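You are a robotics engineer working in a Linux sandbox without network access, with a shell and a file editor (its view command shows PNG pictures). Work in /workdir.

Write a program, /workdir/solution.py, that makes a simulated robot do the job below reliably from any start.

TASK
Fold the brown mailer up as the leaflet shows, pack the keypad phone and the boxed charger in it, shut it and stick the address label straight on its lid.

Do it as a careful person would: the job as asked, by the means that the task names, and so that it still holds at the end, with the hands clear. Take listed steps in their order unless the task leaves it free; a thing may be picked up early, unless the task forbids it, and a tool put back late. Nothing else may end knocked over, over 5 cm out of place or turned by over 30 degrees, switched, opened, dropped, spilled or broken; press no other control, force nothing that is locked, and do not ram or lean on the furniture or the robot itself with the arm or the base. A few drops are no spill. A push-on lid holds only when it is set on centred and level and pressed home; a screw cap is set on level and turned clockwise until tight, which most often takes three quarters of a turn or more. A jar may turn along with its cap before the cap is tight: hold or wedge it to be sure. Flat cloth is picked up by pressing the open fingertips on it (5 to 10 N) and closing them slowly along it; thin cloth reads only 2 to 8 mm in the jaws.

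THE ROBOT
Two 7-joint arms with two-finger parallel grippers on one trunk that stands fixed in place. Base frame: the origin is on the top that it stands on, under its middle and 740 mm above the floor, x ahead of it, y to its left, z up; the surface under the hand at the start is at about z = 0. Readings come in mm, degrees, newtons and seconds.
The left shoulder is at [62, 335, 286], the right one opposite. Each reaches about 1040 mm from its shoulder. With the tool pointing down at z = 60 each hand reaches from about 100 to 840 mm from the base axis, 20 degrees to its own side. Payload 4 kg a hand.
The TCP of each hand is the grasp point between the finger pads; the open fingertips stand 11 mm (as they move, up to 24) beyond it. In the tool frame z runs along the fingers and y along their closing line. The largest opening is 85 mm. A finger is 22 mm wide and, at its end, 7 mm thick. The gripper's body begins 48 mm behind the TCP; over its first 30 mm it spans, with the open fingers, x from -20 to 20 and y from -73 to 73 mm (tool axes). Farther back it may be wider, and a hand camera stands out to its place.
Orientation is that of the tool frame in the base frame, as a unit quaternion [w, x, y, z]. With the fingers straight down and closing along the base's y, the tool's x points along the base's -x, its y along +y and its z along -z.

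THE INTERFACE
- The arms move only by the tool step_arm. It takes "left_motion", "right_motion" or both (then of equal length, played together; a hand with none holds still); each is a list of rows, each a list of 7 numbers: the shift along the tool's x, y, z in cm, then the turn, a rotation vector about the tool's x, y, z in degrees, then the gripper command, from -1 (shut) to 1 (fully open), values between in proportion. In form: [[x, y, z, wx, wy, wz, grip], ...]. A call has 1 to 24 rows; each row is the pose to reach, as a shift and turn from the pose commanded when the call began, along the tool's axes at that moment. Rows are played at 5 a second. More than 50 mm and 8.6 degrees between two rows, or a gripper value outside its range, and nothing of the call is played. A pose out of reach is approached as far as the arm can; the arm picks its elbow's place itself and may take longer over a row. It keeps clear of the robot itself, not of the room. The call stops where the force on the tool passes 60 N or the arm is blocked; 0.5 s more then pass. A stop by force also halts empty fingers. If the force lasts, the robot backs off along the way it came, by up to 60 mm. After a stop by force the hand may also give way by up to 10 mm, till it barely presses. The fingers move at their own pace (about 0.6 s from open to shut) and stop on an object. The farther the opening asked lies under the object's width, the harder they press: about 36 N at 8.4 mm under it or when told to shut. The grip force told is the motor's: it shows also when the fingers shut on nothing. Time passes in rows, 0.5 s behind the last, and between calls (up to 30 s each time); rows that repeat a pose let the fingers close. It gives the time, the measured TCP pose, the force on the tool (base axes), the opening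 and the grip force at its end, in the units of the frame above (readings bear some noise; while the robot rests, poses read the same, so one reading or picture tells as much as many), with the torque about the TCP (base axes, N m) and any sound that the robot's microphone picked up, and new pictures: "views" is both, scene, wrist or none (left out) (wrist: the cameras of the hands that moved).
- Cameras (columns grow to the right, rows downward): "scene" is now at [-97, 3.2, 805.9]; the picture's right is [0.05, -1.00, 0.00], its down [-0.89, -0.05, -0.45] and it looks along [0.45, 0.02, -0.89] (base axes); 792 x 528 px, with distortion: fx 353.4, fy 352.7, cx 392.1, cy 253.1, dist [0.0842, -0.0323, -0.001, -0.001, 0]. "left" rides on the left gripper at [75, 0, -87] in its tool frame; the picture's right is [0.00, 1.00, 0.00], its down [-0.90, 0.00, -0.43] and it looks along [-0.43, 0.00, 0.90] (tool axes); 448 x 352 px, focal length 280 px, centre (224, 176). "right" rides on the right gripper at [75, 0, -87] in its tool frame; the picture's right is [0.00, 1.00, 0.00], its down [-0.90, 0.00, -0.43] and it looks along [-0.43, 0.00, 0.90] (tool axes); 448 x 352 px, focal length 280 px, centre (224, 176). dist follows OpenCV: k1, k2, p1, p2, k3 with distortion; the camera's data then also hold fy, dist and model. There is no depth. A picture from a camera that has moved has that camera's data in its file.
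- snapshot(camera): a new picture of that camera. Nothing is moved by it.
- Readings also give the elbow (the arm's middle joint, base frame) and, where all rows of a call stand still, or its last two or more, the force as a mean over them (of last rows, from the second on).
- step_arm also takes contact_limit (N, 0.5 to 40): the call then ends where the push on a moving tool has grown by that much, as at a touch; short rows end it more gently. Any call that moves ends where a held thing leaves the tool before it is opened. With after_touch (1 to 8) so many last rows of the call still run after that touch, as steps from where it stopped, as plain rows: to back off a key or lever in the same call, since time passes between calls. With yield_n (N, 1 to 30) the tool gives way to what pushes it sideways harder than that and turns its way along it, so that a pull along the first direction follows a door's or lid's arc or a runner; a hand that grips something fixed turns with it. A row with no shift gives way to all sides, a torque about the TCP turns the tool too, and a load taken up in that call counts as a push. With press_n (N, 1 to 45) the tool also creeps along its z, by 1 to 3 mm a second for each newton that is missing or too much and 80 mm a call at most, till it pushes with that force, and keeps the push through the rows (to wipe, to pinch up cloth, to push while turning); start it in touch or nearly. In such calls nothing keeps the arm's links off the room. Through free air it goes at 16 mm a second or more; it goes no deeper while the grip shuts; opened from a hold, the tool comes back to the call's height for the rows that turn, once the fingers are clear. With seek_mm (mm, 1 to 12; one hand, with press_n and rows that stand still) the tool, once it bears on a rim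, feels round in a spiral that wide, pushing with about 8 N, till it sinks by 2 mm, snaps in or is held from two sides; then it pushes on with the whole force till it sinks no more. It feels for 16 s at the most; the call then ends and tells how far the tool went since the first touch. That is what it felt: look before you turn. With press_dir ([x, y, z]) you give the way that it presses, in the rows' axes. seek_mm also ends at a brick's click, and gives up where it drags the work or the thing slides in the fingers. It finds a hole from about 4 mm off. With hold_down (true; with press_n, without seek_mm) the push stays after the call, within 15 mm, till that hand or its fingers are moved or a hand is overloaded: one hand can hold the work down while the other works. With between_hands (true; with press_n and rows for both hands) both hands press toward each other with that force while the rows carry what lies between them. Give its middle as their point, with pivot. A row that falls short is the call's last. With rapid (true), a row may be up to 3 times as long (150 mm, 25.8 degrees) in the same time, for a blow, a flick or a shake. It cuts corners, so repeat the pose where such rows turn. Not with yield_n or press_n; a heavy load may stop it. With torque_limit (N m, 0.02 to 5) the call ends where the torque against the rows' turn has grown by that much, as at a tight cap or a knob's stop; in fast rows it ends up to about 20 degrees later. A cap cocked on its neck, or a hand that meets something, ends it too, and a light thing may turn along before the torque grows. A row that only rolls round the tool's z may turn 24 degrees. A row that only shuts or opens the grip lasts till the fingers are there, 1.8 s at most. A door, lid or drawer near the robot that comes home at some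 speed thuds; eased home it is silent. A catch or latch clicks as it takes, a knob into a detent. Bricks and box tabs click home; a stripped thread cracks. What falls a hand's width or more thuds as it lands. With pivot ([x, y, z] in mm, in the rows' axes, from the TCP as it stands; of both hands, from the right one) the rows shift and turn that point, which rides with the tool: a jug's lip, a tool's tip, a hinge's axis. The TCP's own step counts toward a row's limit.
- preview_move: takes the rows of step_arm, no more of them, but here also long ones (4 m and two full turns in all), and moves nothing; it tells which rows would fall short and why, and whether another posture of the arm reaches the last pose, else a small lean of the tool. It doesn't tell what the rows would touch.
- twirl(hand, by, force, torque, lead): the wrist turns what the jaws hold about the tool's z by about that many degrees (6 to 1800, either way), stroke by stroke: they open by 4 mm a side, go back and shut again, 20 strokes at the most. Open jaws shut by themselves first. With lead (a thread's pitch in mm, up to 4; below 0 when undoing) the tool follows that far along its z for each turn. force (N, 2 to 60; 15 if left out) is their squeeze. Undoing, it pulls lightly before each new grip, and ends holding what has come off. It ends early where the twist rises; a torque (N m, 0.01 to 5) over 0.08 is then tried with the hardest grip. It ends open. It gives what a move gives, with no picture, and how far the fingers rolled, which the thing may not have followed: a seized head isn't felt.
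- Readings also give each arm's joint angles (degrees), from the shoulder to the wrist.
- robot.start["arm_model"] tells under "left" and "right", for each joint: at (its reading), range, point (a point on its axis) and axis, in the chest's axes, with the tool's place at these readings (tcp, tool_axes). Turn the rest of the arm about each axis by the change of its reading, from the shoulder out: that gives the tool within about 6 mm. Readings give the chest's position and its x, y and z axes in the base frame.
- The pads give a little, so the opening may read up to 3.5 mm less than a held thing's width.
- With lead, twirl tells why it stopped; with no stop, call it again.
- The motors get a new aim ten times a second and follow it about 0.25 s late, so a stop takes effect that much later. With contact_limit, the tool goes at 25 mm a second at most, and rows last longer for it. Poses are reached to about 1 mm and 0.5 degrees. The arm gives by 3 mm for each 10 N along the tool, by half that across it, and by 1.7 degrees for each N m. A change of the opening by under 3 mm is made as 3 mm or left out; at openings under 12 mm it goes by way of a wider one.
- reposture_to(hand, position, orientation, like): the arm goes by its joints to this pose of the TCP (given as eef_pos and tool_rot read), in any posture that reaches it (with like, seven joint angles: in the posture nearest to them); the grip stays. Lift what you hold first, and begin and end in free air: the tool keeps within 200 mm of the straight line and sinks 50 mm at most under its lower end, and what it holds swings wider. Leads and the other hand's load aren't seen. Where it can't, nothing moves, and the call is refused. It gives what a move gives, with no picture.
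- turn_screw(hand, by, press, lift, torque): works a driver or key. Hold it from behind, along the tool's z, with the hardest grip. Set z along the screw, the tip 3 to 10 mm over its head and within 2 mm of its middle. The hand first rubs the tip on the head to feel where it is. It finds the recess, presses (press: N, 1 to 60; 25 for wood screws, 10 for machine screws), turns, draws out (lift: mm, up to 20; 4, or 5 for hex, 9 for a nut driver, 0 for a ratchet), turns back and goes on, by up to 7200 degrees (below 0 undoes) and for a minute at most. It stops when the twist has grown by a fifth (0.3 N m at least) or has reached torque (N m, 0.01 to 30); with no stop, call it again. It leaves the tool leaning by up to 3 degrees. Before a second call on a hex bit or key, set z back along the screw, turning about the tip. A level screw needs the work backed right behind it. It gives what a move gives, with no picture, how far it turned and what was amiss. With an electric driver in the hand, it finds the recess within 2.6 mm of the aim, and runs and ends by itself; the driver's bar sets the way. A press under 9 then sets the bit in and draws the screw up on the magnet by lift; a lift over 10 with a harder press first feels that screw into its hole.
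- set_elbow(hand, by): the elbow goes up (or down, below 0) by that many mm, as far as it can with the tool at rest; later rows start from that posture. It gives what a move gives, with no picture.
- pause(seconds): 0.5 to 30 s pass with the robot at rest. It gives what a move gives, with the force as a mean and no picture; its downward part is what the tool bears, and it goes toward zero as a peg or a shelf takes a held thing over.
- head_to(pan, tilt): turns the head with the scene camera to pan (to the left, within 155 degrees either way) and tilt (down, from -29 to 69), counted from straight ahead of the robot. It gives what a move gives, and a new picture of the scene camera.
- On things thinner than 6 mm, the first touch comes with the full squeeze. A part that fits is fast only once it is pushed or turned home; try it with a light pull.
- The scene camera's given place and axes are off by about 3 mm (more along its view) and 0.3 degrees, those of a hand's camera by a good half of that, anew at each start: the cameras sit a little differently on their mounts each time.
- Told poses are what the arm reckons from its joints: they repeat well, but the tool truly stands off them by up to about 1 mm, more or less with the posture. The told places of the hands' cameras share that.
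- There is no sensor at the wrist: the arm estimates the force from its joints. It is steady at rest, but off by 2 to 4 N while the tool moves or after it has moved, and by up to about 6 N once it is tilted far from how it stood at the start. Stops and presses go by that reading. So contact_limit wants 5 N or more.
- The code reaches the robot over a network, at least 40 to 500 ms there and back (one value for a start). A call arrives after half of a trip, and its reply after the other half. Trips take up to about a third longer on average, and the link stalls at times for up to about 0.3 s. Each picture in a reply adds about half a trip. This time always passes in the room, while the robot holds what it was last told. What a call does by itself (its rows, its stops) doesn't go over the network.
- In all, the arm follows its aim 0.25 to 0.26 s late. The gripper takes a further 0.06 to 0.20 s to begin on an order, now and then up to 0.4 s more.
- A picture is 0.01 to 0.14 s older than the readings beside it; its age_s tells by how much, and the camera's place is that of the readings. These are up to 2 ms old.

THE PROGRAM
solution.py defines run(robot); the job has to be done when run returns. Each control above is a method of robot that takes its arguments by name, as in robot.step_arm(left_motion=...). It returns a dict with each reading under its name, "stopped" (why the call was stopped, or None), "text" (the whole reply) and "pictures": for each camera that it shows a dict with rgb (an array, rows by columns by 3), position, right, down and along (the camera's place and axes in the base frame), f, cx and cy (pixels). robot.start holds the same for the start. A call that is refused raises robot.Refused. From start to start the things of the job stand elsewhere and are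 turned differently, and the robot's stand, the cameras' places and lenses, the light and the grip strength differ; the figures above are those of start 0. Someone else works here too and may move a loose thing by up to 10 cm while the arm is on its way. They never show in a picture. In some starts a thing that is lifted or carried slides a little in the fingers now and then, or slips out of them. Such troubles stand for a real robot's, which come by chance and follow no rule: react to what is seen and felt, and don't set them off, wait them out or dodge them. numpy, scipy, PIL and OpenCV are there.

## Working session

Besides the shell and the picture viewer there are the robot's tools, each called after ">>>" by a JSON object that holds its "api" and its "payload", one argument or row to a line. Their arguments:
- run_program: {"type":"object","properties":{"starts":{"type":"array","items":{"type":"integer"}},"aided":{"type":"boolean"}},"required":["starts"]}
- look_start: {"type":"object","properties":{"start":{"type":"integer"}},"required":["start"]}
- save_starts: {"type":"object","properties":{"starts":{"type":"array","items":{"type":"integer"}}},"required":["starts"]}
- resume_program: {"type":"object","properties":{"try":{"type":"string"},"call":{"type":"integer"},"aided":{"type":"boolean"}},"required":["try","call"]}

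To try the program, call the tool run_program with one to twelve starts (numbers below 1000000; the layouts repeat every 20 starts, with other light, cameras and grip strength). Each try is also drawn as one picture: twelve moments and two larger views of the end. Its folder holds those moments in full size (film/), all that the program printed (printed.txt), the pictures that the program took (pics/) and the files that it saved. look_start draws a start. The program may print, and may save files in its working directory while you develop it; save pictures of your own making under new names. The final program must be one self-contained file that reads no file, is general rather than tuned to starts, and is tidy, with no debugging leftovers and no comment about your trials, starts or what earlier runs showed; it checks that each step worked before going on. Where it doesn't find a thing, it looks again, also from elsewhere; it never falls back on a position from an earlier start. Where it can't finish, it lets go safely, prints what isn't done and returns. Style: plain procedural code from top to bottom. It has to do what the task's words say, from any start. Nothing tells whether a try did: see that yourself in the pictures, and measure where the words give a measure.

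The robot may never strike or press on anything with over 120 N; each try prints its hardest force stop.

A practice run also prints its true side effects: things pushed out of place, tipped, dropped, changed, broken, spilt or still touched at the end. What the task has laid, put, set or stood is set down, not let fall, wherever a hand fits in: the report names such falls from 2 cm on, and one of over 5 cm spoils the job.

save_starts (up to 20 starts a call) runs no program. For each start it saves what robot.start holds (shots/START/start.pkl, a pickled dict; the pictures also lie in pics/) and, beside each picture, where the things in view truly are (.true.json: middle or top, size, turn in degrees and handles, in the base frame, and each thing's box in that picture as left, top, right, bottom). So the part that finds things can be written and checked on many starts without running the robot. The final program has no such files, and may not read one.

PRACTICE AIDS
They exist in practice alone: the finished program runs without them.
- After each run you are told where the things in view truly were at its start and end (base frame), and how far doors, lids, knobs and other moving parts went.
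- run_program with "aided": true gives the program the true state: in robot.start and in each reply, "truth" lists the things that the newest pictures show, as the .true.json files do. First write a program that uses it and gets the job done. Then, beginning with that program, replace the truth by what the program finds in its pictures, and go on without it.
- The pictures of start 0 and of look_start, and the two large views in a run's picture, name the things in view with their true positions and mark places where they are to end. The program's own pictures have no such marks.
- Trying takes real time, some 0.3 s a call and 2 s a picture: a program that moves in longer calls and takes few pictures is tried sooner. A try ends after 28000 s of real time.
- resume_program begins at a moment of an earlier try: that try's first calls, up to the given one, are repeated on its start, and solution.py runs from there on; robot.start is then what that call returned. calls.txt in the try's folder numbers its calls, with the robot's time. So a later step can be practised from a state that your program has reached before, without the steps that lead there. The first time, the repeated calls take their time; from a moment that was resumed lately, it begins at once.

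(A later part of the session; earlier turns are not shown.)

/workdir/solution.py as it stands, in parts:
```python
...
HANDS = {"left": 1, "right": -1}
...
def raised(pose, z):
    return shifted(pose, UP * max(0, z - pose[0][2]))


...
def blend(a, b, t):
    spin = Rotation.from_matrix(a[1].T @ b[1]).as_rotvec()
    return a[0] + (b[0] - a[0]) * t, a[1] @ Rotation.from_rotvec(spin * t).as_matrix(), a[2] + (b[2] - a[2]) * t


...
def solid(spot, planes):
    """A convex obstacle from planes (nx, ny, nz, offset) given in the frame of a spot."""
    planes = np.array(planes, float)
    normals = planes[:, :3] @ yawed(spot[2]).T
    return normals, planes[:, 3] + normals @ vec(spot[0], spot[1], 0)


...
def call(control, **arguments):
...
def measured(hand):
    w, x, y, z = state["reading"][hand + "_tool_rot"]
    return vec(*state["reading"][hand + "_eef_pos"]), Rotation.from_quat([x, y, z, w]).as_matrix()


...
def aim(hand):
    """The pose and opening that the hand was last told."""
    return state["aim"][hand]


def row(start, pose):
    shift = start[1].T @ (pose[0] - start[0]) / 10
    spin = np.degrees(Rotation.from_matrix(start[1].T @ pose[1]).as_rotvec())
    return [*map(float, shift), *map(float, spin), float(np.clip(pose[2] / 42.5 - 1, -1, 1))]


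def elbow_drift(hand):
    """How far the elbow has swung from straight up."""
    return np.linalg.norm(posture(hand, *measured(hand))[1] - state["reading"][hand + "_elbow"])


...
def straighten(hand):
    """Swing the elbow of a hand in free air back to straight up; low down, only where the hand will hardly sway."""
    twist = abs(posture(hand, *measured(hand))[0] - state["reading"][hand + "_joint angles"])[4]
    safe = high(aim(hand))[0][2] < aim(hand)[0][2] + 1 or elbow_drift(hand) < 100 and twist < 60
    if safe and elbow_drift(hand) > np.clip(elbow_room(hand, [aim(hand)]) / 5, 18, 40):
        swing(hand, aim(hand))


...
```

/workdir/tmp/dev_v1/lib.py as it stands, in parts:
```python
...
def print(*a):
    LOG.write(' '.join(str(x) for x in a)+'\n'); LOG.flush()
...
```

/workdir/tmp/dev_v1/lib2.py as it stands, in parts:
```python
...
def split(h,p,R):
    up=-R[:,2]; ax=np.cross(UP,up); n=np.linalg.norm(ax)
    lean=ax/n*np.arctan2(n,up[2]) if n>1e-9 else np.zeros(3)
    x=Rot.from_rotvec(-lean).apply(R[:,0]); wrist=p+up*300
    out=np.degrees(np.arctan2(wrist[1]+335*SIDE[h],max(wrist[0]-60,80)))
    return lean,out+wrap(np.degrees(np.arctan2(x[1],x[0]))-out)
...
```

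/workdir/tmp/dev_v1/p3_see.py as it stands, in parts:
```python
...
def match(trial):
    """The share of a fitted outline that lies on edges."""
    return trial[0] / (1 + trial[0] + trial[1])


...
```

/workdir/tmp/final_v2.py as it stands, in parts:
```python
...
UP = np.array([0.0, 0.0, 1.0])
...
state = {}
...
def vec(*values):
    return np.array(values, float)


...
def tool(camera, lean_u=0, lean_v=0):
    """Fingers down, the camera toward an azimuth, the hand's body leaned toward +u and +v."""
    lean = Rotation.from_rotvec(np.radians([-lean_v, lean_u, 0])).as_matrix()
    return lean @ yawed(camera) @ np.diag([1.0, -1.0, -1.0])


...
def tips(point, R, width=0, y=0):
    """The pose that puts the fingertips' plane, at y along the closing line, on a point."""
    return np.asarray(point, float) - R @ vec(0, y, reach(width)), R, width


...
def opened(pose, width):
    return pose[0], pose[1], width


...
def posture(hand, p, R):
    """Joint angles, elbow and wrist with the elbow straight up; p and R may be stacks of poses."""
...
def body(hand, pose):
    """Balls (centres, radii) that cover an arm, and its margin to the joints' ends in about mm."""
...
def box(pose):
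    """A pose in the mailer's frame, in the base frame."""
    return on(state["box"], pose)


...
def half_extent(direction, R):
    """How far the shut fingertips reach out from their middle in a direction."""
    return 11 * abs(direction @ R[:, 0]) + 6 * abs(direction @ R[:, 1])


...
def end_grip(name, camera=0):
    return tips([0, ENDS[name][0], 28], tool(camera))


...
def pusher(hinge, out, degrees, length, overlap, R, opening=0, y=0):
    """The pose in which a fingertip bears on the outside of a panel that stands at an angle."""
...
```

```bash
cd /workdir && grep -l "leant" runs/0[5-7]*/log.txt 2>/dev/null | wc -l; ls runs/0[5-7]*/log.txt | wc -l; grep -H "leant" runs/0[5-7]*/log.txt | cut -c1-230 | tail -30; ls tmp | head -100 | tr '\n' ' '
```

```text
6
103
runs/050_start146/log.txt:!! m154 scoop ['the left upper arm leant on something, up to 44 N', 'stopped in row 4 (left hand): the arm was blocked; the commanded pose is now the measured one']
runs/050_start147/log.txt:!! m173 fold_ear ['the right upper arm leant on something, up to 136 N', 'stopped in row 5 (right hand): the arm was blocked (upper arm on something outside); the commanded pose is now the measured one']
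runs/050_start147/log.txt:!! m174 withdraw ['the right upper arm leant on something, up to 15 N']
runs/050_start147/log.txt:!! m175 withdraw ['the right upper arm leant on something, up to 33 N', 'stopped in row 3 (right hand): the arm was blocked; the commanded pose is now the measured one']
runs/050_start147/log.txt:!! m198 fold_ear ['the right upper arm leant on something, up to 113 N', 'stopped in row 5 (right hand): the arm was blocked (upper arm on something outside); the commanded pose is now the measured one']
runs/050_start147/log.txt:!! m199 withdraw ['the right upper arm leant on something, up to 18 N']
runs/050_start147/log.txt:!! m200 withdraw ['the right upper arm leant on something, up to 60 N', 'stopped in row 2 (right hand): the arm was blocked (upper arm on something outside); the commanded pose is now the measured one']
runs/050_start147/log.txt:!! m201 withdraw ['the right upper arm leant on something, up to 5 N']
runs/050_start147/log.txt:!! m202 withdraw ['the right upper arm leant on something, up to 8 N']
runs/053_start167/log.txt:!! m191 raise_side ['the right upper arm leant on something, up to 26 N']
runs/053_start167/log.txt:!! m192 raise_side ['the right upper arm leant on something, up to 43 N']
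runs/053_start167/log.txt:!! m193 raise_side ['right hand out of reach, approached as far as the arm can: row 1', 'the right upper arm leant on something, up to 32 N']
runs/056_start180/log.txt:!! m229 fold_ear ['the right upper arm leant on something, up to 56 N', 'stopped in row 2 (right hand): the arm was blocked (upper arm on something outside); the commanded pose is now the measured one']
runs/056_start180/log.txt:!! m235 withdraw ['the right upper arm leant on something, up to 46 N', 'stopped in row 4 (right hand): the arm was blocked; the commanded pose is now the measured one']
runs/056_start180/log.txt:!! m236 >rest ['the right upper arm leant on something, up to 8 N']
runs/056_start180/log.txt:!! m261 fold_ear ['the right upper arm leant on something, up to 61 N', 'stopped in row 2 (right hand): the arm was blocked (upper arm on something outside); the commanded pose is now the measured one']
runs/056_start180/log.txt:!! m291 fold_ear ['the right upper arm leant on something, up to 46 N', 'stopped in row 2 (right hand): the arm was blocked (upper arm on something outside); the commanded pose is now the measured one']
runs/056_start186/log.txt:!! m173 >fold_back_wall ['the left upper arm leant on something, up to 55 N', 'stopped in row 1 (left hand): the arm was blocked (upper arm on something outside); the commanded pose is now the measured on
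runs/056_start186/log.txt:!! m195 hold ['the left upper arm leant on something, up to 65 N', 'stopped in row 4 (left hand): the arm was blocked (upper arm on something outside); the commanded pose is now the measured one']
runs/056_start192/log.txt:!! m383 fold_wing ['the left upper arm leant on something, up to 19 N', 'stopped in row 1 (left hand): the arm was blocked (upper arm on something outside); the commanded pose is now the measured one']
a.png abort.py ang.py b.png bw.py c.py c1.py c2.py dev_bak1 dev_bak2 dev_bak3 dev_v1 dry.out dry.py dry2.py dry3.py dryall.out dryall.sh e1.py e2.py e3.py e4.py ed1.py ed2.py ed3.py end067.png end075.png final_v1.py final_v2.py g2.py lab.py leaf.py lf.py lidtruth.py lk.py log.txt m.py m0.png m1.png m2.png m3.png m4.png mm.py mod.py moved.py ns.py o0 o1 o1.txt o2.txt off.py ov.py ph.py ph2.py ph3.py plan.py q.py q2.py r.py sp.py sp2.py sp3.py sub.py t.py t1.py t2.py t3.py t4.py t5.py t6.py things.pkl things.py top.py zoom075.png 
```

```bash
cd /workdir && cat > tmp/q54.py <<'E'
exec(open('tmp/final_v2.py').read())
np.set_printoptions(precision=1,suppress=True,linewidth=200)
state['box']=(399,-47,11)
hinge,out=vec(0,54,1.5),vec(0,1,0)
R=tool(0,0,25)
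clear=hinge+out*(169+24)
way=[box(opened(end_grip('flap'),0)),box(tips([0,262,115],R)),box(tips(clear+UP*(2+half_extent(UP,R)),R))]+[box(pusher(hinge,out,a,169,14,R)) for a in (10,25,40,55,70)]
for p in way:
    q,e,w=posture('left',*p[:2]); print(p[0],q,e,body('left',p)[2].round())
for lean in (10,15,20,25):
    R=tool(0,0,lean); p=box(tips(clear+UP*(2+half_extent(UP,R)),R)); print(lean,posture('left',*p[:2])[0])
E
python3 tmp/q54.py; python3 - <<'E'
import json
for n in ('091_right','092_scene','103_right'):
    pass
E
ls shots | head -30 | tr '\n' ' '
```

```text
[356.8 170.3  51.9] [ 28.3  30.2   0.  126.3   0.   23.5 -39.3] [246.5 229.7 649.9] 35.0
[347.1 220.1 136.7] [ -4.1  15.2   0.  135.8 -46.7  35.2  33.3] [170.2 337.9 692.2] 49.0
[349.9 205.4  27.7] [ -0.9  37.    0.  140.9 -95.5  24.7  84.9] [313.  333.8 622.4] 19.0
[355.1 179.1  35.8] [  4.7  35.3   0.  139.6 -94.8  24.1  78. ] [302.5 310.  629.6] 26.0
[357.5 166.4  78. ] [  7.3  26.9   0.  137.5 -74.   24.7  52.4] [248.9 305.8 661.4] 38.0
[362.  143.5 115.4] [ 11.8  20.6   0.  134.  -58.3  27.3  30.3] [205.1 299.7 680. ] 46.0
[368.1 111.8 145.5] [ 17.6  17.1   0.  129.4 -48.2  29.8  13.2] [178.  292.7 688.4] 54.0
[375.3  74.9 166.3] [ 23.5  16.2   0.  124.4 -41.8  31.4   0.2] [168.  282.9 690.2] 58.0
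10 [ 15.5  32.6   0.  135.5 -50.8  11.6  23.4]
15 [ 10.2  33.3   0.  137.8 -76.7  14.4  54.4]
20 [  4.7  34.8   0.  139.6 -90.   19.2  73.3]
25 [ -0.9  37.    0.  140.9 -95.5  24.7  84.9]
0 1 10 101 1016 1017 1022 1023 11 12 13 14 15 16 17 18 19 2 21 3 4 41 5 6 61 7 8 81 9 
```

```bash
cd /workdir && ls -d runs/06[0-9]_* runs/07[0-4]_* | sed 's/_start.*//' | uniq -c | tr '\n' ' '; echo; python3 - <<'E'
import glob,re,collections,numpy as np
S=collections.defaultdict(list)
for f in sorted(glob.glob('/workdir/runs/06[0-6]*/log.txt')+glob.glob('/workdir/runs/059*/log.txt')):
    per=collections.defaultdict(int)
    for l in open(f):
        m=re.match(r'm(\d+) (\S+) t',l)
        if not m: continue
        for h,e in re.findall(r' ([LR])[~^]?\[[^\]]*\] F\[[^\]]*\] w\S+ e(\d+)',l):
            per[(m.group(2),h)]=max(per[(m.group(2),h)],int(e))
    for k,v in per.items(): S[k].append(v)
for k,v in sorted(S.items(),key=lambda kv:-max(kv[1]))[:26]:
    print(k,len(v),'median',np.median(v),'top',sorted(v)[-6:])
E
grep -h " scoop\| raise_lid" $(ls runs/06[4-6]*/log.txt | head -40) | grep -A1 "raise_lid.* L\[.* 26[0-9] " | grep -v "^--" | cut -c1-110 | head -60
```

```text
      1 runs/060       1 runs/061      12 runs/062      12 runs/063      12 runs/064      12 runs/065      12 runs/066      12 runs/067      12 runs/068       1 runs/070       1 runs/071       1 runs/072       1 runs/073       8 runs/074 
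('fold_ear', 'L') 54 median 75.0 top [154, 158, 160, 172, 180, 408]
('raise_side', 'L') 60 median 91.0 top [149, 150, 151, 165, 167, 402]
('>peel_label', 'L') 5 median 40.0 top [39, 39, 40, 79, 288]
('>pick', 'L') 57 median 37.0 top [148, 159, 191, 212, 229, 286]
('>slide', 'L') 59 median 31.0 top [68, 69, 70, 74, 75, 270]
('slide', 'L') 59 median 66.0 top [89, 97, 105, 134, 155, 246]
('raise_side', 'R') 60 median 75.5 top [193, 212, 215, 215, 215, 221]
('withdraw', 'L') 31 median 18.0 top [40, 40, 44, 94, 159, 215]
('>raise_lid', 'L') 59 median 45.0 top [60, 63, 183, 186, 207, 212]
('hold', 'L') 59 median 44.0 top [168, 169, 187, 189, 193, 193]
('pick', 'L') 57 median 16.0 top [43, 46, 52, 140, 158, 191]
('>fold_back_wall', 'L') 58 median 68.0 top [141, 143, 150, 163, 173, 174]
('fold_ear', 'R') 59 median 71.0 top [111, 141, 151, 157, 162, 163]
('>raise_end', 'L') 60 median 42.0 top [115, 116, 133, 135, 136, 139]
('>raise_end', 'R') 60 median 56.5 top [97, 97, 97, 108, 110, 133]
('>put', 'L') 57 median 23.0 top [51, 58, 69, 77, 93, 133]
('release', 'R') 59 median 52.0 top [119, 121, 122, 123, 125, 127]
('let_go', 'L') 59 median 35.0 top [121, 124, 124, 125, 125, 126]
('pinch', 'R') 59 median 36.0 top [117, 118, 119, 119, 121, 126]
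('slide', 'R') 59 median 71.0 top [94, 106, 108, 118, 119, 119]
('fold_side', 'L') 58 median 28.5 top [43, 44, 45, 45, 50, 117]
('>lay_label', 'R') 44 median 19.0 top [53, 58, 61, 64, 76, 115]
('roll_side', 'L') 55 median 61.0 top [96, 98, 100, 103, 104, 110]
('pinch', 'L') 59 median 32.0 top [43, 43, 44, 47, 104, 109]
('>rest', 'L') 60 median 10.0 top [41, 45, 54, 57, 96, 105]
('tuck_lid', 'R') 50 median 61.0 top [75, 77, 87, 89, 96, 100]
m128 raise_lid t268 L[ -0 262 116] F[-0 0 -1] w0.0 e14
m129 scoop t271 L[ 1 115 144] F[-1 1 -1] w0.0 e22
m119 raise_lid t219 L[ -0 262 115] F[-1 -1 0] w0.0 e65
m120 scoop t221 L[ -1 114 145] F[-2 0 -1] w0.0 e53
m118 raise_lid t249 L[ -0 263 115] F[ 0 -1 -0] w0.0 e25
m119 scoop t252 L[ -1 114 144] F[-0 1 -1] w0.0 e2
m101 raise_lid t193 L[ -0 262 116] F[-2 -0 4] w0.0 e67
m102 scoop t195 L[ -0 114 145] F[-3 1 2] w0.0 e55
m115 raise_lid t200 L[ -0 262 116] F[-1 -2 0] w0.0 e2
m116 scoop t203 L[ -0 115 145] F[0 2 0] w0.0 e11
m104 raise_lid t204 L[ 0 262 115] F[-1 -3 0] w0.0 e67
m105 scoop t207 L[ -0 114 145] F[-0 -0 -1] w0.0 e54
m103 raise_lid t207 L[ -0 262 114] F[ 1 0 -2] w0.0 e71
m104 scoop t209 L[ -0 114 145] F[ 1 2 -2] w0.0 e56
m144 raise_lid t305 L[ 0 262 115] F[-0 0 2] w0.0 e63
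m145 scoop t307 L[ -0 114 145] F[-0 3 0] w0.0 e34
m93 raise_lid t183 L[ 0 262 116] F[-0 0 0] w0.0 e5
m94 scoop t186 L[ -1 114 144] F[-1 1 0] w0.0 e5
m118 raise_lid t246 L[ -0 262 116] F[-0 -2 0] w0.0 e42
m119 scoop t248 L[ -0 114 145] F[-0 2 -1] w0.0 e36
m122 raise_lid t243 L[ 0 262 115] F[ 0 1 -1] w0.0 e58
m123 scoop t245 L[ 0 114 146] F[-1 3 -1] w0.0 e51
m119 raise_lid t261 L[ -0 261 115] F[-0 1 -1] w0.0 e62
m120 scoop t264 L[ 0 115 145] F[-1 0 -2] w0.0 e33
m116 raise_lid t229 L[ 0 262 115] F[-1 -1 0] w0.0 e9
m117 scoop t232 L[ -1 114 145] F[-2 4 -2] w0.0 e9
m100 raise_lid t194 L[ 0 262 115] F[-3 1 2] w0.0 e67
m101 scoop t197 L[ -0 114 145] F[-3 0 4] w0.0 e55
m101 raise_lid t172 L[ 0 263 114] F[-0 -2 1] w0.0 e20
m102 scoop t176 L[ 1 115 144] F[-2 -1 -2] w0.0 e26
m118 raise_lid t248 L[ 0 261 115] F[-0 -2 -0] w0.0 e41
m119 scoop t250 L[ -0 114 145] F[-2 2 0] w0.0 e35
m92 raise_lid t180 L[ 0 262 115] F[-1 -0 2] w0.0 e47
m93 scoop t182 L[ -0 114 145] F[-1 0 0] w0.0 e38
m108 raise_lid t240 L[ -0 262 115] F[ 0 2 -0] w0.0 e69
m109 scoop t243 L[ 0 114 145] F[ 1 3 -1] w0.0 e54
m120 raise_lid t228 L[ 0 262 115] F[ 1 -2 -1] w0.0 e70
m121 scoop t230 L[ -1 114 145] F[ 1 2 -2] w0.0 e45
m125 raise_lid t257 L[ 0 262 115] F[ 1 -1 0] w0.0 e65
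m126 scoop t260 L[ -1 115 145] F[-1 5 -2] w0.0 e34
m107 raise_lid t230 L[ -0 262 115] F[-2 -0 -1] w0.0 e72
m108 scoop t233 L[ -0 114 145] F[-0 2 -1] w0.0 e45
m102 raise_lid t207 L[ -0 261 115] F[ 1 1 -1] w0.0 e69
m103 scoop t210 L[ 1 114 143] F[ 1 1 -1] w0.0 e56
m156 raise_lid t283 L[ -0 262 116] F[-1 -1 1] w0.0 e58
m157 scoop t286 L[ 0 114 146] F[2 0 2] w0.0 e26
m113 raise_lid t215 L[ -0 262 116] F[ 0 -1 -0] w0.0 e70
m114 scoop t217 L[ -0 114 145] F[-1 3 -1] w0.0 e45
m101 raise_lid t168 L[ 0 261 115] F[-1 -1 1] w0.0 e20
m102 scoop t171 L[ -0 114 145] F[-2 2 -0] w0.0 e26
m123 raise_lid t256 L[ 0 262 115] F[-1 -0 -0] w0.0 e63
m124 scoop t258 L[ -0 114 144] F[-1 1 -2] w0.0 e35
m102 raise_lid t200 L[ 0 263 115] F[-0 1 -1] w0.0 e69
m103 scoop t203 L[ -0 114 146] F[-1 2 2] w0.0 e55
m142 raise_lid t281 L[ -0 262 115] F[0 1 2] w0.0 e22
m143 scoop t284 L[ -1 114 145] F[ 1 2 -0] w0.0 e27
m119 raise_lid t202 L[ 0 262 115] F[ 0 -2 2] w0.0 e64
m120 scoop t205 L[ 0 115 145] F[-1 2 -0] w0.0 e53
m107 raise_lid t211 L[ 1 262 115] F[ 1 -1 -1] w0.0 e16
m108 scoop t213 L[ -1 113 145] F[-1 1 -0] w0.0 e24
```

```bash
cd /workdir && cat > tmp/seq.py <<'E'
import sys,glob,os
d=sys.argv[1]; lo,hi=(int(x) for x in sys.argv[2:4])
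L=[l.split() for l in open(d+'/calls.txt')]
ab={'step_arm':'s','snapshot':'P','pause':'w','reposture_to':'R','set_elbow':'E'}
pics=sorted(os.path.basename(f)[:-4] for f in glob.glob(d+'/pics/*.png'))[3:]
prev=0;out=[];k=0
for n,t,_,c in L:
    t=float(t)
    if c=='snapshot': s='P'+pics[k].replace('_left','l').replace('_right','r').replace('_scene','s'); k+=1
    else: s=f"{ab[c]}{t-prev:.1f}"
    out.append((int(n),t,s)); prev=t
for i in range(lo,min(hi,len(out)),20):
    print(out[i][0],round(out[i][1]),' '.join(s for n,t,s in out[i:i+20]))
E
for r in 076_start1055 076_start1057 075_start1042 075_start1044; do echo == $r; python3 tmp/seq.py runs/$r 380 520; done
```

```text
== 076_start1055
381 753 w4.8 s1.9 P414l P415r P416s s2.3 s1.1 s1.8 R26.5 R4.1 s1.4 R8.4 s1.2 P426r P427s s2.3 s1.4 s4.3 s1.0 s1.1
401 816 s1.8 P434r P435s s1.5 R3.5 s1.2 s1.8 s1.0 s1.0 s1.9 R1.5 P444l s1.6 s2.4 s1.4 s1.2 s0.9 s1.4 R8.6 s1.2
421 849 P453l P454s s2.4 s2.3 s1.1 s2.7 s1.3 R5.2 s1.1 P462l s2.7 s1.9 s1.9 P466l s1.4 R5.5 R4.7 s1.2 P471l s1.8
441 890 s2.5 s1.4 s1.2 s1.5 R3.3 R6.9 s1.3 s1.8 P482l P483r P484s P485l P486r P487s R7.9 s1.3 P490l s2.4 s2.3 s1.4
461 926 s1.2 s1.6 R3.9 s1.1 P498l P499s s2.1 s3.6 s1.1 s2.0 P504l s1.4 s1.6 s1.1 s1.2 R2.1 R3.2 s1.7 P512l P513r
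481 956 P514s s2.6 s4.4 s1.6 s1.7 s1.7 s1.1 s1.6 s1.5 s1.4 s1.2 s1.8 s1.3 s1.2 s1.3 s2.3 s1.2 s3.3 w28.8 s2.7
501 1020 s2.2 w14.7 s2.8 s1.5 s1.6 P540l P541r P542s R7.8 P544r R5.2 s1.4 s3.4 s1.3 s1.0 s0.9 s1.0 s0.9 s1.2 s1.9
== 076_start1057
381 760 s1.2 P413l P414s s2.3 s1.4 s5.0 s1.0 s1.4 s1.8 P421l P422s s3.3 R6.2 s1.6 R1.7 s1.5 P428l s1.4 s2.4 s1.5
401 796 s1.2 s1.1 s1.1 s1.0 R3.3 s1.2 s1.0 s2.1 s1.3 s1.7 s1.2 R10.1 s1.8 s2.4 P447l s1.6 s2.4 s1.5 s1.2 s1.0
421 834 s1.1 s1.0 R3.1 s1.2 P457l P458s s2.4 s2.4 s1.2 s2.1 s1.3 R5.3 s1.4 P466l s2.6 s1.9 s2.1 P470l s3.0 R4.2
441 872 s1.3 R1.7 P475l s2.2 E1.5 s2.4 s1.0 s1.4 s2.2 s1.5 s1.2 R5.6 s2.4 s1.6 P488l P489r P490s P491l P492r P493s
461 906 s6.4 s1.0 s1.0 R1.5 s1.0 s1.0 s1.1 s1.2 P502l s1.6 s2.4 s1.5 s1.2 s2.2 s1.5 R5.7 s1.4 s2.1 s1.1 s1.6
481 938 s1.2 s1.1 s1.1 s1.2 R1.6 s1.2 P520l s1.6 s2.4 s1.5 s1.2 s1.0 s1.0 s1.0 R6.9 s1.1 P531l P532s s2.2 s3.6
501 970 s1.2 s2.0 P537l s1.5 s1.6 s1.2 R1.7 s1.3 R1.4 R5.2 s1.6 s1.6 R1.4 P548l P549r P550s s2.6 s4.5 s1.5 s1.8
== 075_start1042
381 672 s1.3 R1.6 s0.7 s3.8 w4.6 s1.8 s1.0 s1.2 s1.0 R2.8 P421l P422r P423s s1.9 R2.8 s1.0 s1.0 E2.1 s2.2 s1.2
401 706 E3.2 s2.1 s2.7 w2.6 s1.5 s1.3 s1.0 R2.2 P439l P440r P441s s2.7 R2.1 s1.1 s2.8 s1.4 s1.2 s2.9 s0.8 s2.8
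421 739 s1.2 s1.2 s0.9 s0.8 s1.4 R2.2 P457l P458r P459s s5.1 s1.7 s1.3 s1.0 R3.4 s1.2 s4.2 E1.1 s1.3 w4.6 s1.8
441 773 P471l P472r P473s s2.3 s1.8 s1.3 s1.2 s1.3 s2.2 w4.6 s1.8 P482l P483r P484s E3.1 s0.8 E3.2 s1.0 E0.9 s1.5
461 822 E22.0 s1.2 R6.8 s1.1 s1.2 s1.2 R1.5 P499l P500s s2.0 s1.4 s2.6 s0.8 s1.2 s1.5 P507l P508s s1.5 R8.7 s0.9
481 857 P512l s1.4 s2.1 s1.3 s1.0 s1.3 R7.9 s1.0 P520l P521s s2.1 s2.1 s1.2 s1.9 s1.0 R5.0 s1.0 P529l s2.3 s1.7
501 893 s2.0 P533l s1.1 R5.5 R4.9 s1.0 P538l s1.5 s2.2 s1.2 s1.0 s1.5 R8.8 s0.9 P547l P548s s2.1 s3.4 s1.2 s1.8
== 075_start1044
381 665 s2.8 s1.3 s1.2 s1.4 R1.8 s0.9 s0.9 P416l P417r P418s s5.0 s1.7 s1.2 s1.0 R3.3 s1.0 s4.2 s1.4 w4.6 s1.8
401 698 P429l P430r P431s s2.5 s1.1 s1.2 s1.3 s1.2 s2.3 w4.6 s1.8 P440l P441r P442s s2.2 s1.2 s1.7 s23.1 R6.9 s1.2
421 753 s1.1 s1.0 P452l P453s s2.2 s1.2 s2.0 s0.8 s1.3 s1.6 P460l P461s s1.5 R2.9 R2.3 s1.0 P466l s1.4 s2.2 s1.3
441 777 s1.1 s1.2 R3.3 s1.1 P474l P475s s2.0 s2.2 s1.0 s1.8 s1.1 R5.0 s1.0 P483l s2.3 s1.6 s1.9 P487l s1.3 R7.3
461 824 R12.5 s1.0 P493l s1.4 s2.2 s1.3 s1.0 s1.3 R7.2 s1.0 P501l P502s s2.1 s3.5 s1.0 s1.8 P507l s1.2 s1.4 s1.0
481 854 s1.0 R2.0 R3.3 s1.6 P515l P516r P517s s2.2 s4.4 s1.4 s1.0 s1.3 s1.4 s1.4 s1.2 s1.0 s1.1 s1.1 s1.1 s1.2
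501 883 s1.5 s1.0 s3.2 w28.6 s2.6 s2.0 w14.6 s2.6 s1.5 s1.4 P542l P543r P544s R7.4 P546r R3.8 s1.3 s2.8 s1.2 s0.8
```

View /workdir/runs/076_start1055/film.png

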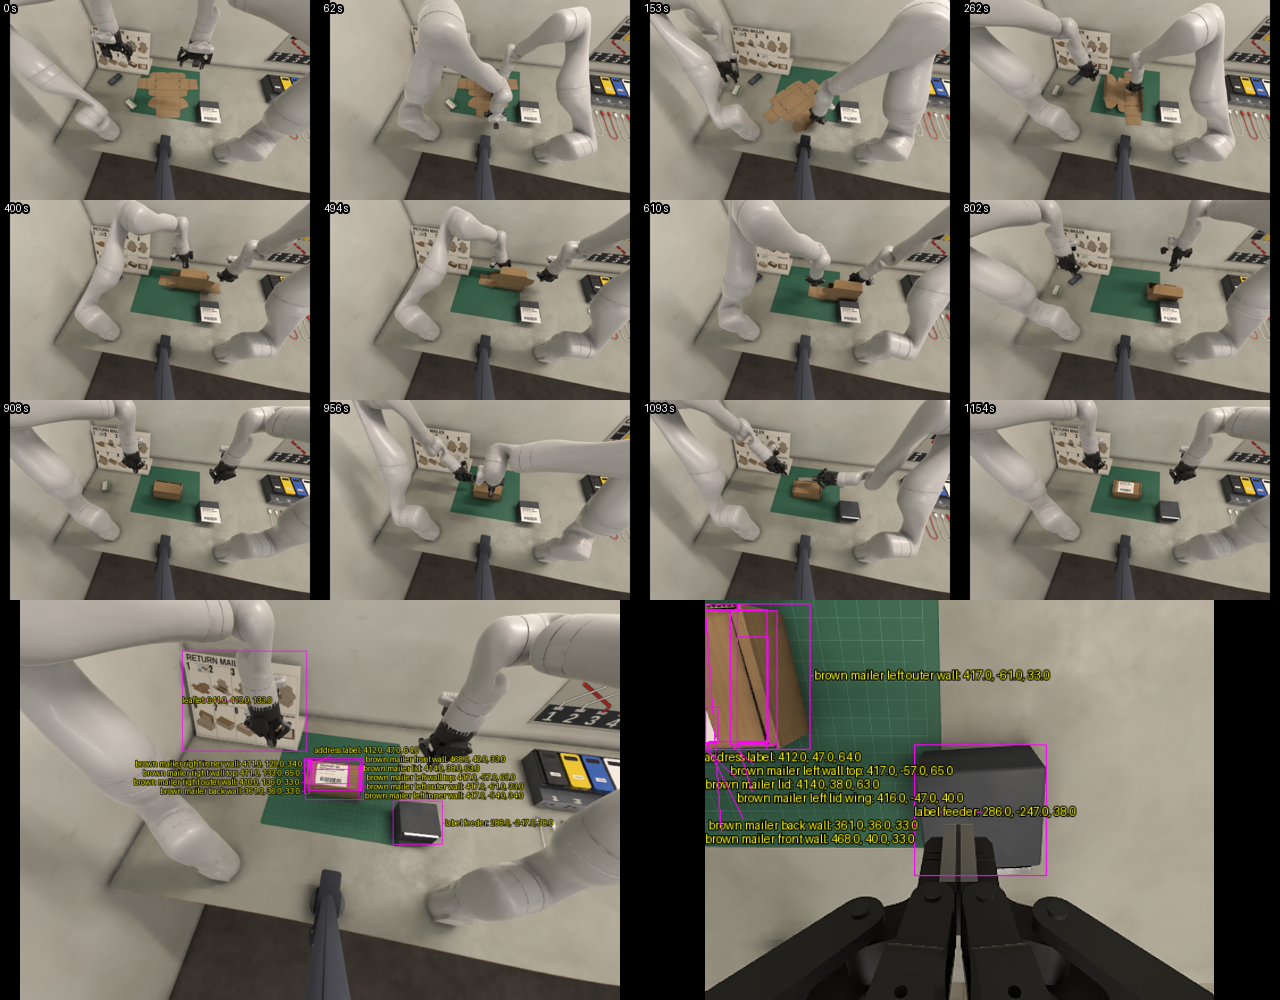

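```bash
cd /workdir && for r in 075_start1042 075_start1044; do echo == $r; python3 tmp/seq.py runs/$r 0 260; done
```

```text
== 075_start1042
1 0 P001l P002r P003s R9.7 R8.6 s1.6 P009l P010r P011s P012l P013r P014s P015l P017r P018s P019l P020r P021s R13.2 s1.7
21 53 s1.0 s0.8 s1.9 P029l P030r P031s s1.8 s0.8 s1.2 s1.1 s2.9 s0.9 s3.2 w6.6 s1.4 s1.0 s1.7 P045r P046s s12.3
41 94 R3.2 R2.8 s0.9 R11.2 s1.4 P056r s1.3 s3.0 s1.2 s1.0 s1.3 s1.1 R9.1 s1.2 s2.5 s1.8 s1.1 s0.8 R5.2 R3.4
61 146 s1.3 P076r P077s s2.0 s1.2 s3.0 s2.8 s3.1 E1.1 s1.6 s0.8 s1.1 s1.6 P090r P091s s1.4 R1.8 s3.1 s0.9 R2.5
81 177 R2.2 s1.7 P100l P101r P102s s1.6 s0.8 s1.2 s1.2 s2.8 s1.0 s3.7 w6.5 s1.6 s1.0 s1.0 P116r P117s s1.5 R1.8
101 206 s1.2 s0.7 s0.8 s1.0 s1.0 s0.9 R2.0 s1.0 P129r P130l P131s s2.0 s1.2 s1.2 s2.3 s1.6 s1.9 s2.8 w3.6 s1.4
121 233 s1.0 s1.4 P144l P145r P146s s11.2 s1.7 s1.7 s2.1 R3.0 s1.2 s1.3 P155l P156s s2.0 s1.2 s3.6 s2.9 s3.0 E1.8
141 272 s0.8 s1.2 s1.5 P167l P168s s1.1 R7.8 s0.8 s1.5 s0.8 s2.5 P176l P177r P178s E5.2 s1.4 s4.9 w10.6 s3.8 s1.0
161 317 P186l P187r P188s s16.9 R4.4 s0.7 s0.8 s0.8 s0.8 s0.8 R1.7 s1.0 P199l s1.3 s2.2 s1.3 s1.0 s1.4 s1.1 R2.7
181 357 s0.8 s0.8 s1.0 s1.4 P212l P213r P214s P215l P216r P217s R6.3 s0.9 P220l s1.3 s2.2 s1.3 s1.0 s1.4 R5.2 s1.2
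201 394 s1.8 s1.2 s1.3 s3.4 s0.8 s0.9 s0.8 s1.1 P237l s1.3 s2.2 s1.3 s1.0 s1.3 s1.2 s1.6 s1.9 s1.8 s1.0 s1.2
221 421 s1.2 s1.1 s0.8 s0.8 s0.8 s0.9 s0.8 R1.5 s0.8 s0.9 s1.0 P261l P262s s2.0 s1.2 s5.2 s0.8 s1.0 s1.5 P269l
241 442 P270s s1.3 R7.7 s1.7 s1.2 s1.7 P276l P277r P278s s2.1 s1.2 s0.9 P282l P283r P284s s1.2 s0.9 R1.7 s3.7 w4.6
== 075_start1044
1 0 P001l P002r P003s R10.6 R8.6 s1.6 P009l P010r P011s P012l P013r P014s P015l P017r P018s P019l P020r P021s R13.8 s1.0
21 54 s1.2 s1.3 P027r P028l P029s s1.7 s1.2 s1.2 s2.8 s1.0 s3.2 w6.7 s1.4 s1.0 s1.0 P042l P043s s11.2 s1.8 s1.3
41 93 s1.3 R11.5 s1.3 P052r P053s s2.0 s1.2 s2.9 s3.0 s1.8 s0.8 s1.2 s1.6 P064r P065s s1.5 R1.8 s1.5 s0.8 R3.9
61 131 s1.0 R1.6 P074l P075r P076s s1.7 s0.8 s1.2 s1.2 s2.9 s1.0 s3.6 w6.6 s1.4 s1.0 s1.0 P090r P091s s1.7 R1.6
81 164 R4.2 s1.1 s1.0 s1.0 P099r P100l P101s s2.1 s1.2 s1.2 s2.4 s1.6 s1.9 s2.5 w3.6 s1.4 s1.0 s1.3 P115l P116r
101 188 P117s s11.4 s1.8 s1.2 s2.1 s1.2 s2.1 P125l P126s s2.0 s1.2 s3.7 s3.0 s2.4 s0.8 s1.2 s1.6 P136l P137s s1.1
121 227 R1.9 R8.2 s1.0 s1.0 s1.6 P145l P146r P147s E3.6 s1.5 s5.0 w10.6 s3.6 s1.0 P155l P156r P157s s13.9 s0.9 s0.8
141 284 R3.0 s0.9 s1.0 P165l s1.4 s2.2 s1.4 s1.0 s1.4 s1.2 s0.8 s0.8 s0.8 s0.9 s1.1 s0.8 s1.2 P180l P181r P182s
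161 311 P183l P184r P185s R6.6 s1.0 P188l s1.3 s2.3 s1.3 s1.0 s1.3 s0.8 s0.8 s0.8 s0.8 s2.0 R1.9 s1.8 s1.2 s1.5
181 342 s3.5 R4.2 s1.2 P208l s1.4 s2.2 s1.3 s1.0 s1.2 R9.1 s1.2 s2.1 s1.0 s1.2 s1.0 s2.0 s1.3 s1.1 s1.8 P225l
201 377 P226s s2.1 s1.2 s3.6 s1.6 s2.3 s1.7 P233l P234s s1.2 R7.8 s1.7 s0.8 s1.8 P240l P241r P242s s2.1 s1.2 s1.0
221 408 P246l P247r P248s s1.2 s1.0 s3.7 w4.6 s1.8 s0.8 s0.9 P256l P257r P258s s1.6 R2.1 s1.2 R1.7 s0.8 s3.8 w4.6
241 440 s1.8 s1.0 s1.3 R2.7 s1.0 P272l P273r P274s s1.9 R2.0 s1.2 R1.6 s0.8 s2.2 s1.2 s2.3 s2.8 w2.6 s1.7 s1.2
```

```bash
cd /workdir && python3 - <<'E'
from PIL import Image, ImageDraw
rows=[('075_start1042',['199_left','220_left','188_scene','214_scene']),('075_start1044',['165_left','188_left','157_scene','182_scene']),('076_start1057',['475_left','502_left','458_scene','490_scene'])]
M=Image.new('RGB',(1600,900))
for r,(d,ps) in enumerate(rows):
    x=0
    for p in ps:
        im=Image.open(f'runs/{d}/pics/{p}.png').convert('RGB')
        if 'scene' in p: im=im.crop((60,30,560,388)).resize((418,300))
        else: im=im.resize((382,300))
        ImageDraw.Draw(im).text((4,4),d[-4:]+' '+p,fill='yellow')
        M.paste(im,(x,r*300)); x+=im.size[0]
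M.save('tmp/miss.png')
E
```

```text
(no output)
```

View /workdir/tmp/miss.png

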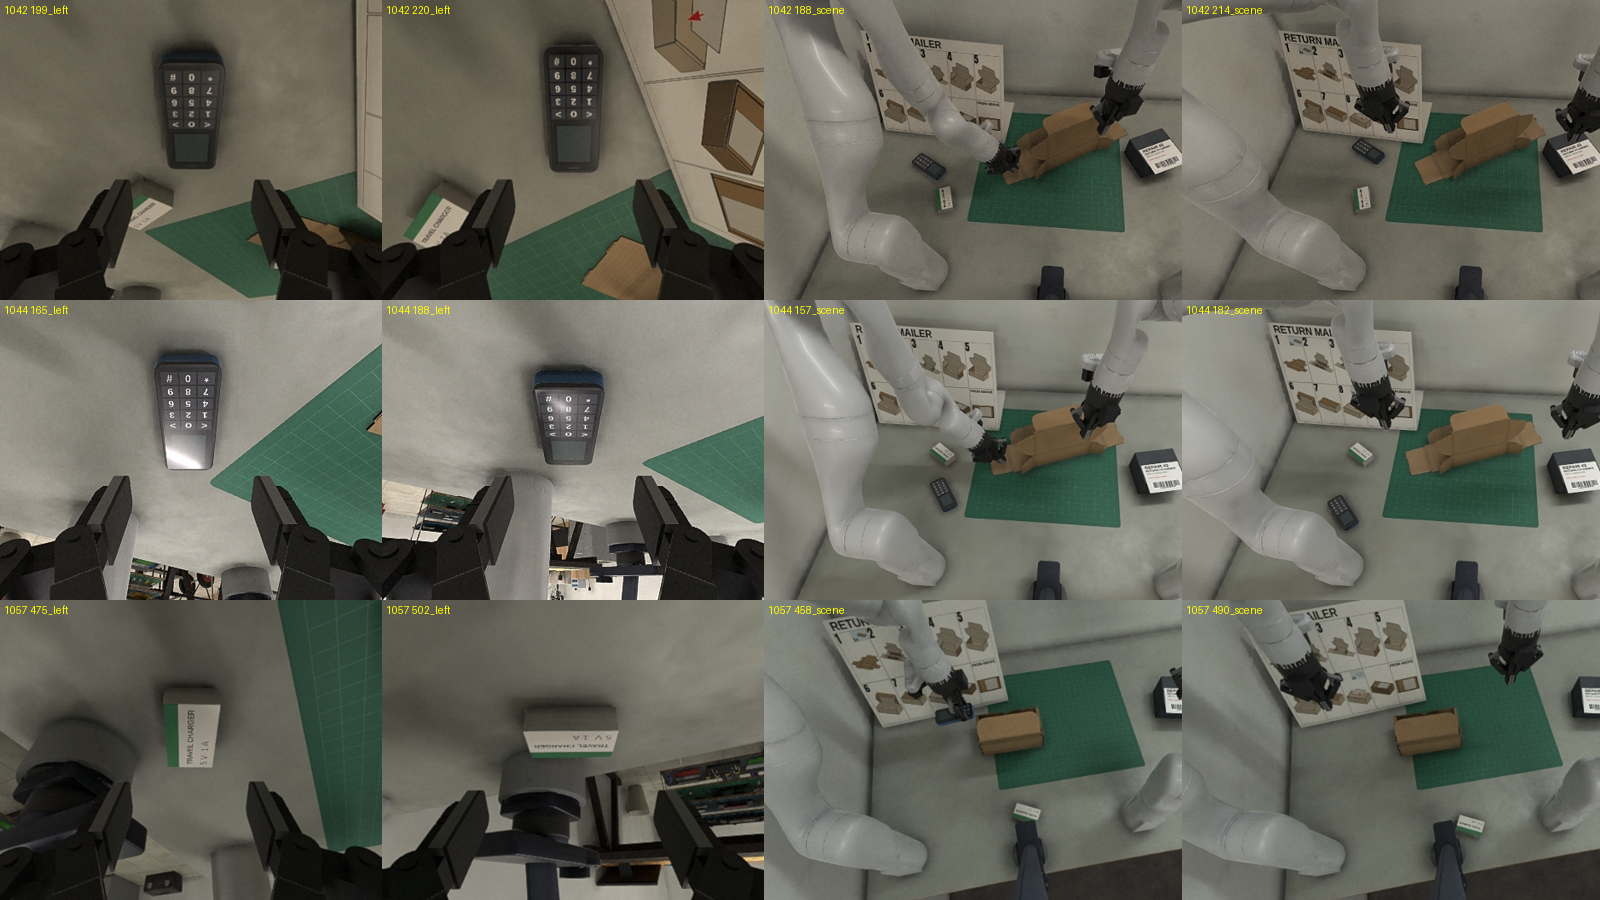

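```bash
cd /workdir && cat > tmp/probe54.py <<'E'

def run(robot):
    np.set_printoptions(precision=0,suppress=True,linewidth=200)
    state.update(robot=robot, reading=robot.start, folds={"front wall":80,"flap":80}, pending=[], locked=[], packed=[], balked=[], load=None, clicks=0)
    state["aim"] = {hand: (*measured(hand), 0) for hand in HANDS}
    state['box']=(399,-47,11); state['walls']=[solid((0,0,0),[[0,-1,0,-562]])]
    hinge,out,R=vec(0,54,1.5),vec(0,1,0),tool(0,0,25)
    def show(tag): print(tag,'drift',round(elbow_drift('left')),'elbow',vec(*state['reading']['left_elbow']),vec(*state['reading']['left_joint angles']),[l for l in state['reading']['text'].split('\n') if 'leant' in l or 'stopped' in l])
    show('start'); straighten('left'); show('straightened')
    clear=hinge+out*(169+24)
    way=[raised(tips(clear,R),aim('left')[0][2]),tips(clear+UP*(2+half_extent(UP,R)),R)]+[pusher(hinge,out,a,169,14,R) for a in (10,25,40,55,70)]
    for k,pose in enumerate(way):
        a,b=aim('left'),box(pose)
        n=int(np.ceil(np.linalg.norm(b[0]-a[0])/45))
        call('step_arm',left_motion=[row(a,blend(a,b,(i+1)/n)) for i in range(n)]); state['aim']['left']=b; show(k)
E
cat tmp/final_v2.py tmp/probe54.py > solution.py
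```

```text
(no output)
```

>>> {"api": "resume_program", "payload": {
  "try": "076_start1054",
  "call": 93,
  "aided": true
}}

```text
start 1054: the program ran to its end; ended at 196 s after 7 calls; force stops 0; side effects: post box is still touched; picture: runs/078_start1054/film.png
truly, at the start (base frame, mm): brown mailer middle [274.0, -85.0, 2.0], turned -14.0 degrees; keypad phone middle [138.0, 168.0, 8.0], turned -103.0 degrees; brown mailer inside top [275.0, -81.0, 3.0], turned -14.0 degrees; boxed charger middle [465.0, 278.0, 12.0], turned 69.0 degrees; address label middle [422.0, -348.0, 75.0], turned -77.0 degrees; brown mailer right lid wing middle [423.0, 52.0, 2.0], turned to 0.0 degrees (shut 90.0, open 0.0); brown mailer tuck flap middle [336.0, 157.0, 2.0], turned to -0.0 degrees (shut 90.0, open 0.0); brown mailer lid middle [316.0, 79.0, 2.0], turned to -0.0 degrees (shut 90.0, open 0.0); brown mailer right back ear middle [410.0, -33.0, 2.0], turned to 0.0 degrees (shut 90.0, open 0.0); brown mailer back wall middle [296.0, -2.0, 2.0], turned to -0.0 degrees (shut 90.0, open 0.0); brown mailer right wall top middle [434.0, -126.0, 2.0], turned to 0.0 degrees (shut 90.0, open 0.0); brown mailer right front ear middle [369.0, -196.0, 2.0], turned to -0.0 degrees (shut 90.0, open 0.0); label feeder middle [458.0, -340.0, 38.0], turned -77.0 degrees; brown mailer right inner wall middle [467.0, -135.0, 2.0], turned to 0.0 degrees (shut 90.0, open 0.0); brown mailer right outer wall middle [400.0, -118.0, 2.0], turned to -0.0 degrees (shut 90.0, open 0.0); leaflet middle [641.0, 315.0, 133.0], turned -90.0 degrees
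truly, at the end (base frame, mm): brown mailer middle [402.0, -70.0, 2.0], turned 10.0 degrees; keypad phone middle [138.0, 168.0, 8.0], turned -103.0 degrees; brown mailer inside top [401.0, -66.0, 3.0], turned 10.0 degrees; boxed charger middle [465.0, 278.0, 12.0], turned 69.0 degrees; address label middle [422.0, -348.0, 75.0], turned -77.0 degrees; brown mailer front wall middle [412.0, -128.0, 32.0], turned to 80.6 degrees (shut 90.0, open 0.0); brown mailer back wall middle [386.0, 14.0, 5.0], turned to 7.1 degrees (shut 90.0, open 0.0); brown mailer left outer wall middle [274.0, -93.0, 2.0], turned to 0.0 degrees (shut 90.0, open 0.0); brown mailer right outer wall middle [530.0, -46.0, 2.0], turned to 0.1 degrees (shut 90.0, open 0.0); brown mailer left front ear middle [296.0, -149.0, 31.0], turned to -0.6 degrees (shut 90.0, open 0.0); brown mailer left back ear middle [270.0, -9.0, 5.0], turned to 0.1 degrees (shut 90.0, open 0.0); brown mailer right back ear middle [503.0, 34.0, 5.0], turned to 0.4 degrees (shut 90.0, open 0.0); brown mailer tuck flap middle [362.0, 148.0, 49.0], turned to 82.7 degrees (shut 90.0, open 0.0); brown mailer lid middle [371.0, 96.0, 15.0], turned to -0.8 degrees (shut 90.0, open 0.0); brown mailer left wall top middle [240.0, -99.0, 2.0], turned to 0.0 degrees (shut 90.0, open 0.0); brown mailer right wall top middle [564.0, -40.0, 2.0], turned to 0.0 degrees (shut 90.0, open 0.0)
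truly, parts that move: brown mailer right lid wing turns from 90 (shut) to 0 (open) degrees: 0 at the start, 0 to 0.6 on the way, 0.6 at the end; brown mailer tuck flap turns from 90 (shut) to 0 (open) degrees: -0 at the start, -0 to 140.9 on the way, 82.7 at the end; brown mailer lid turns from 90 (shut) to 0 (open) degrees: -0 at the start, -0.8 to 8 on the way, -0.8 at the end; brown mailer right back ear turns from 90 (shut) to 0 (open) degrees: 0 at the start, 0 to 0.4 on the way, 0.4 at the end; brown mailer back wall turns from 90 (shut) to 0 (open) degrees: -0 at the start, -0.1 to 29.5 on the way, 7.1 at the end; brown mailer right wall top turns from 90 (shut) to 0 (open) degrees: 0 at the start, 0 to 0 on the way, 0 at the end; brown mailer right front ear turns from 90 (shut) to 0 (open) degrees: -0 at the start, -9.7 to 0.2 on the way, -0.6 at the end; brown mailer right inner wall turns from 90 (shut) to 0 (open) degrees: 0 at the start, 0 to 0 on the way, -0 at the end
start drift 4 elbow [170. 342. 692.] [ -3.  15.   1. 136. -46.  36.  33.] []
straightened drift 4 elbow [170. 342. 692.] [ -3.  15.   1. 136. -46.  36.  33.] []
0 drift 6 elbow [171. 338. 692.] [ -1.  15.  -0. 135. -47.  34.  31.] []
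1 drift 164 elbow [309. 487. 587.] [-31.  45. -43. 140. -71.  -6.  60.] ['the left upper arm leant on something, up to 53 N', 'stopped in row 3 (left hand): the arm was blocked (upper arm on something outside); the commanded pose is now the measured one']
2 drift 157 elbow [314. 457. 597.] [-25.  43. -43. 139. -74.  -5.  58.] ['the left upper arm leant on something, up to 54 N']
3 drift 42 elbow [246. 344. 663.] [ -3.  26. -14. 137. -64.  18.  43.] []
4 drift 6 elbow [197. 304. 683.] [ 13.  19.  -0. 134. -55.  27.  28.] []
5 drift 12 elbow [165. 280. 690.] [ 28.  16.  11. 130. -49.  32.  15.] []
6 drift 12 elbow [155. 271. 691.] [ 35.  15.  11. 124. -43.  34.   2.] []
```

```bash
cd /workdir && cp tmp/final_v2.py solution.py
```

```text
(no output)
```

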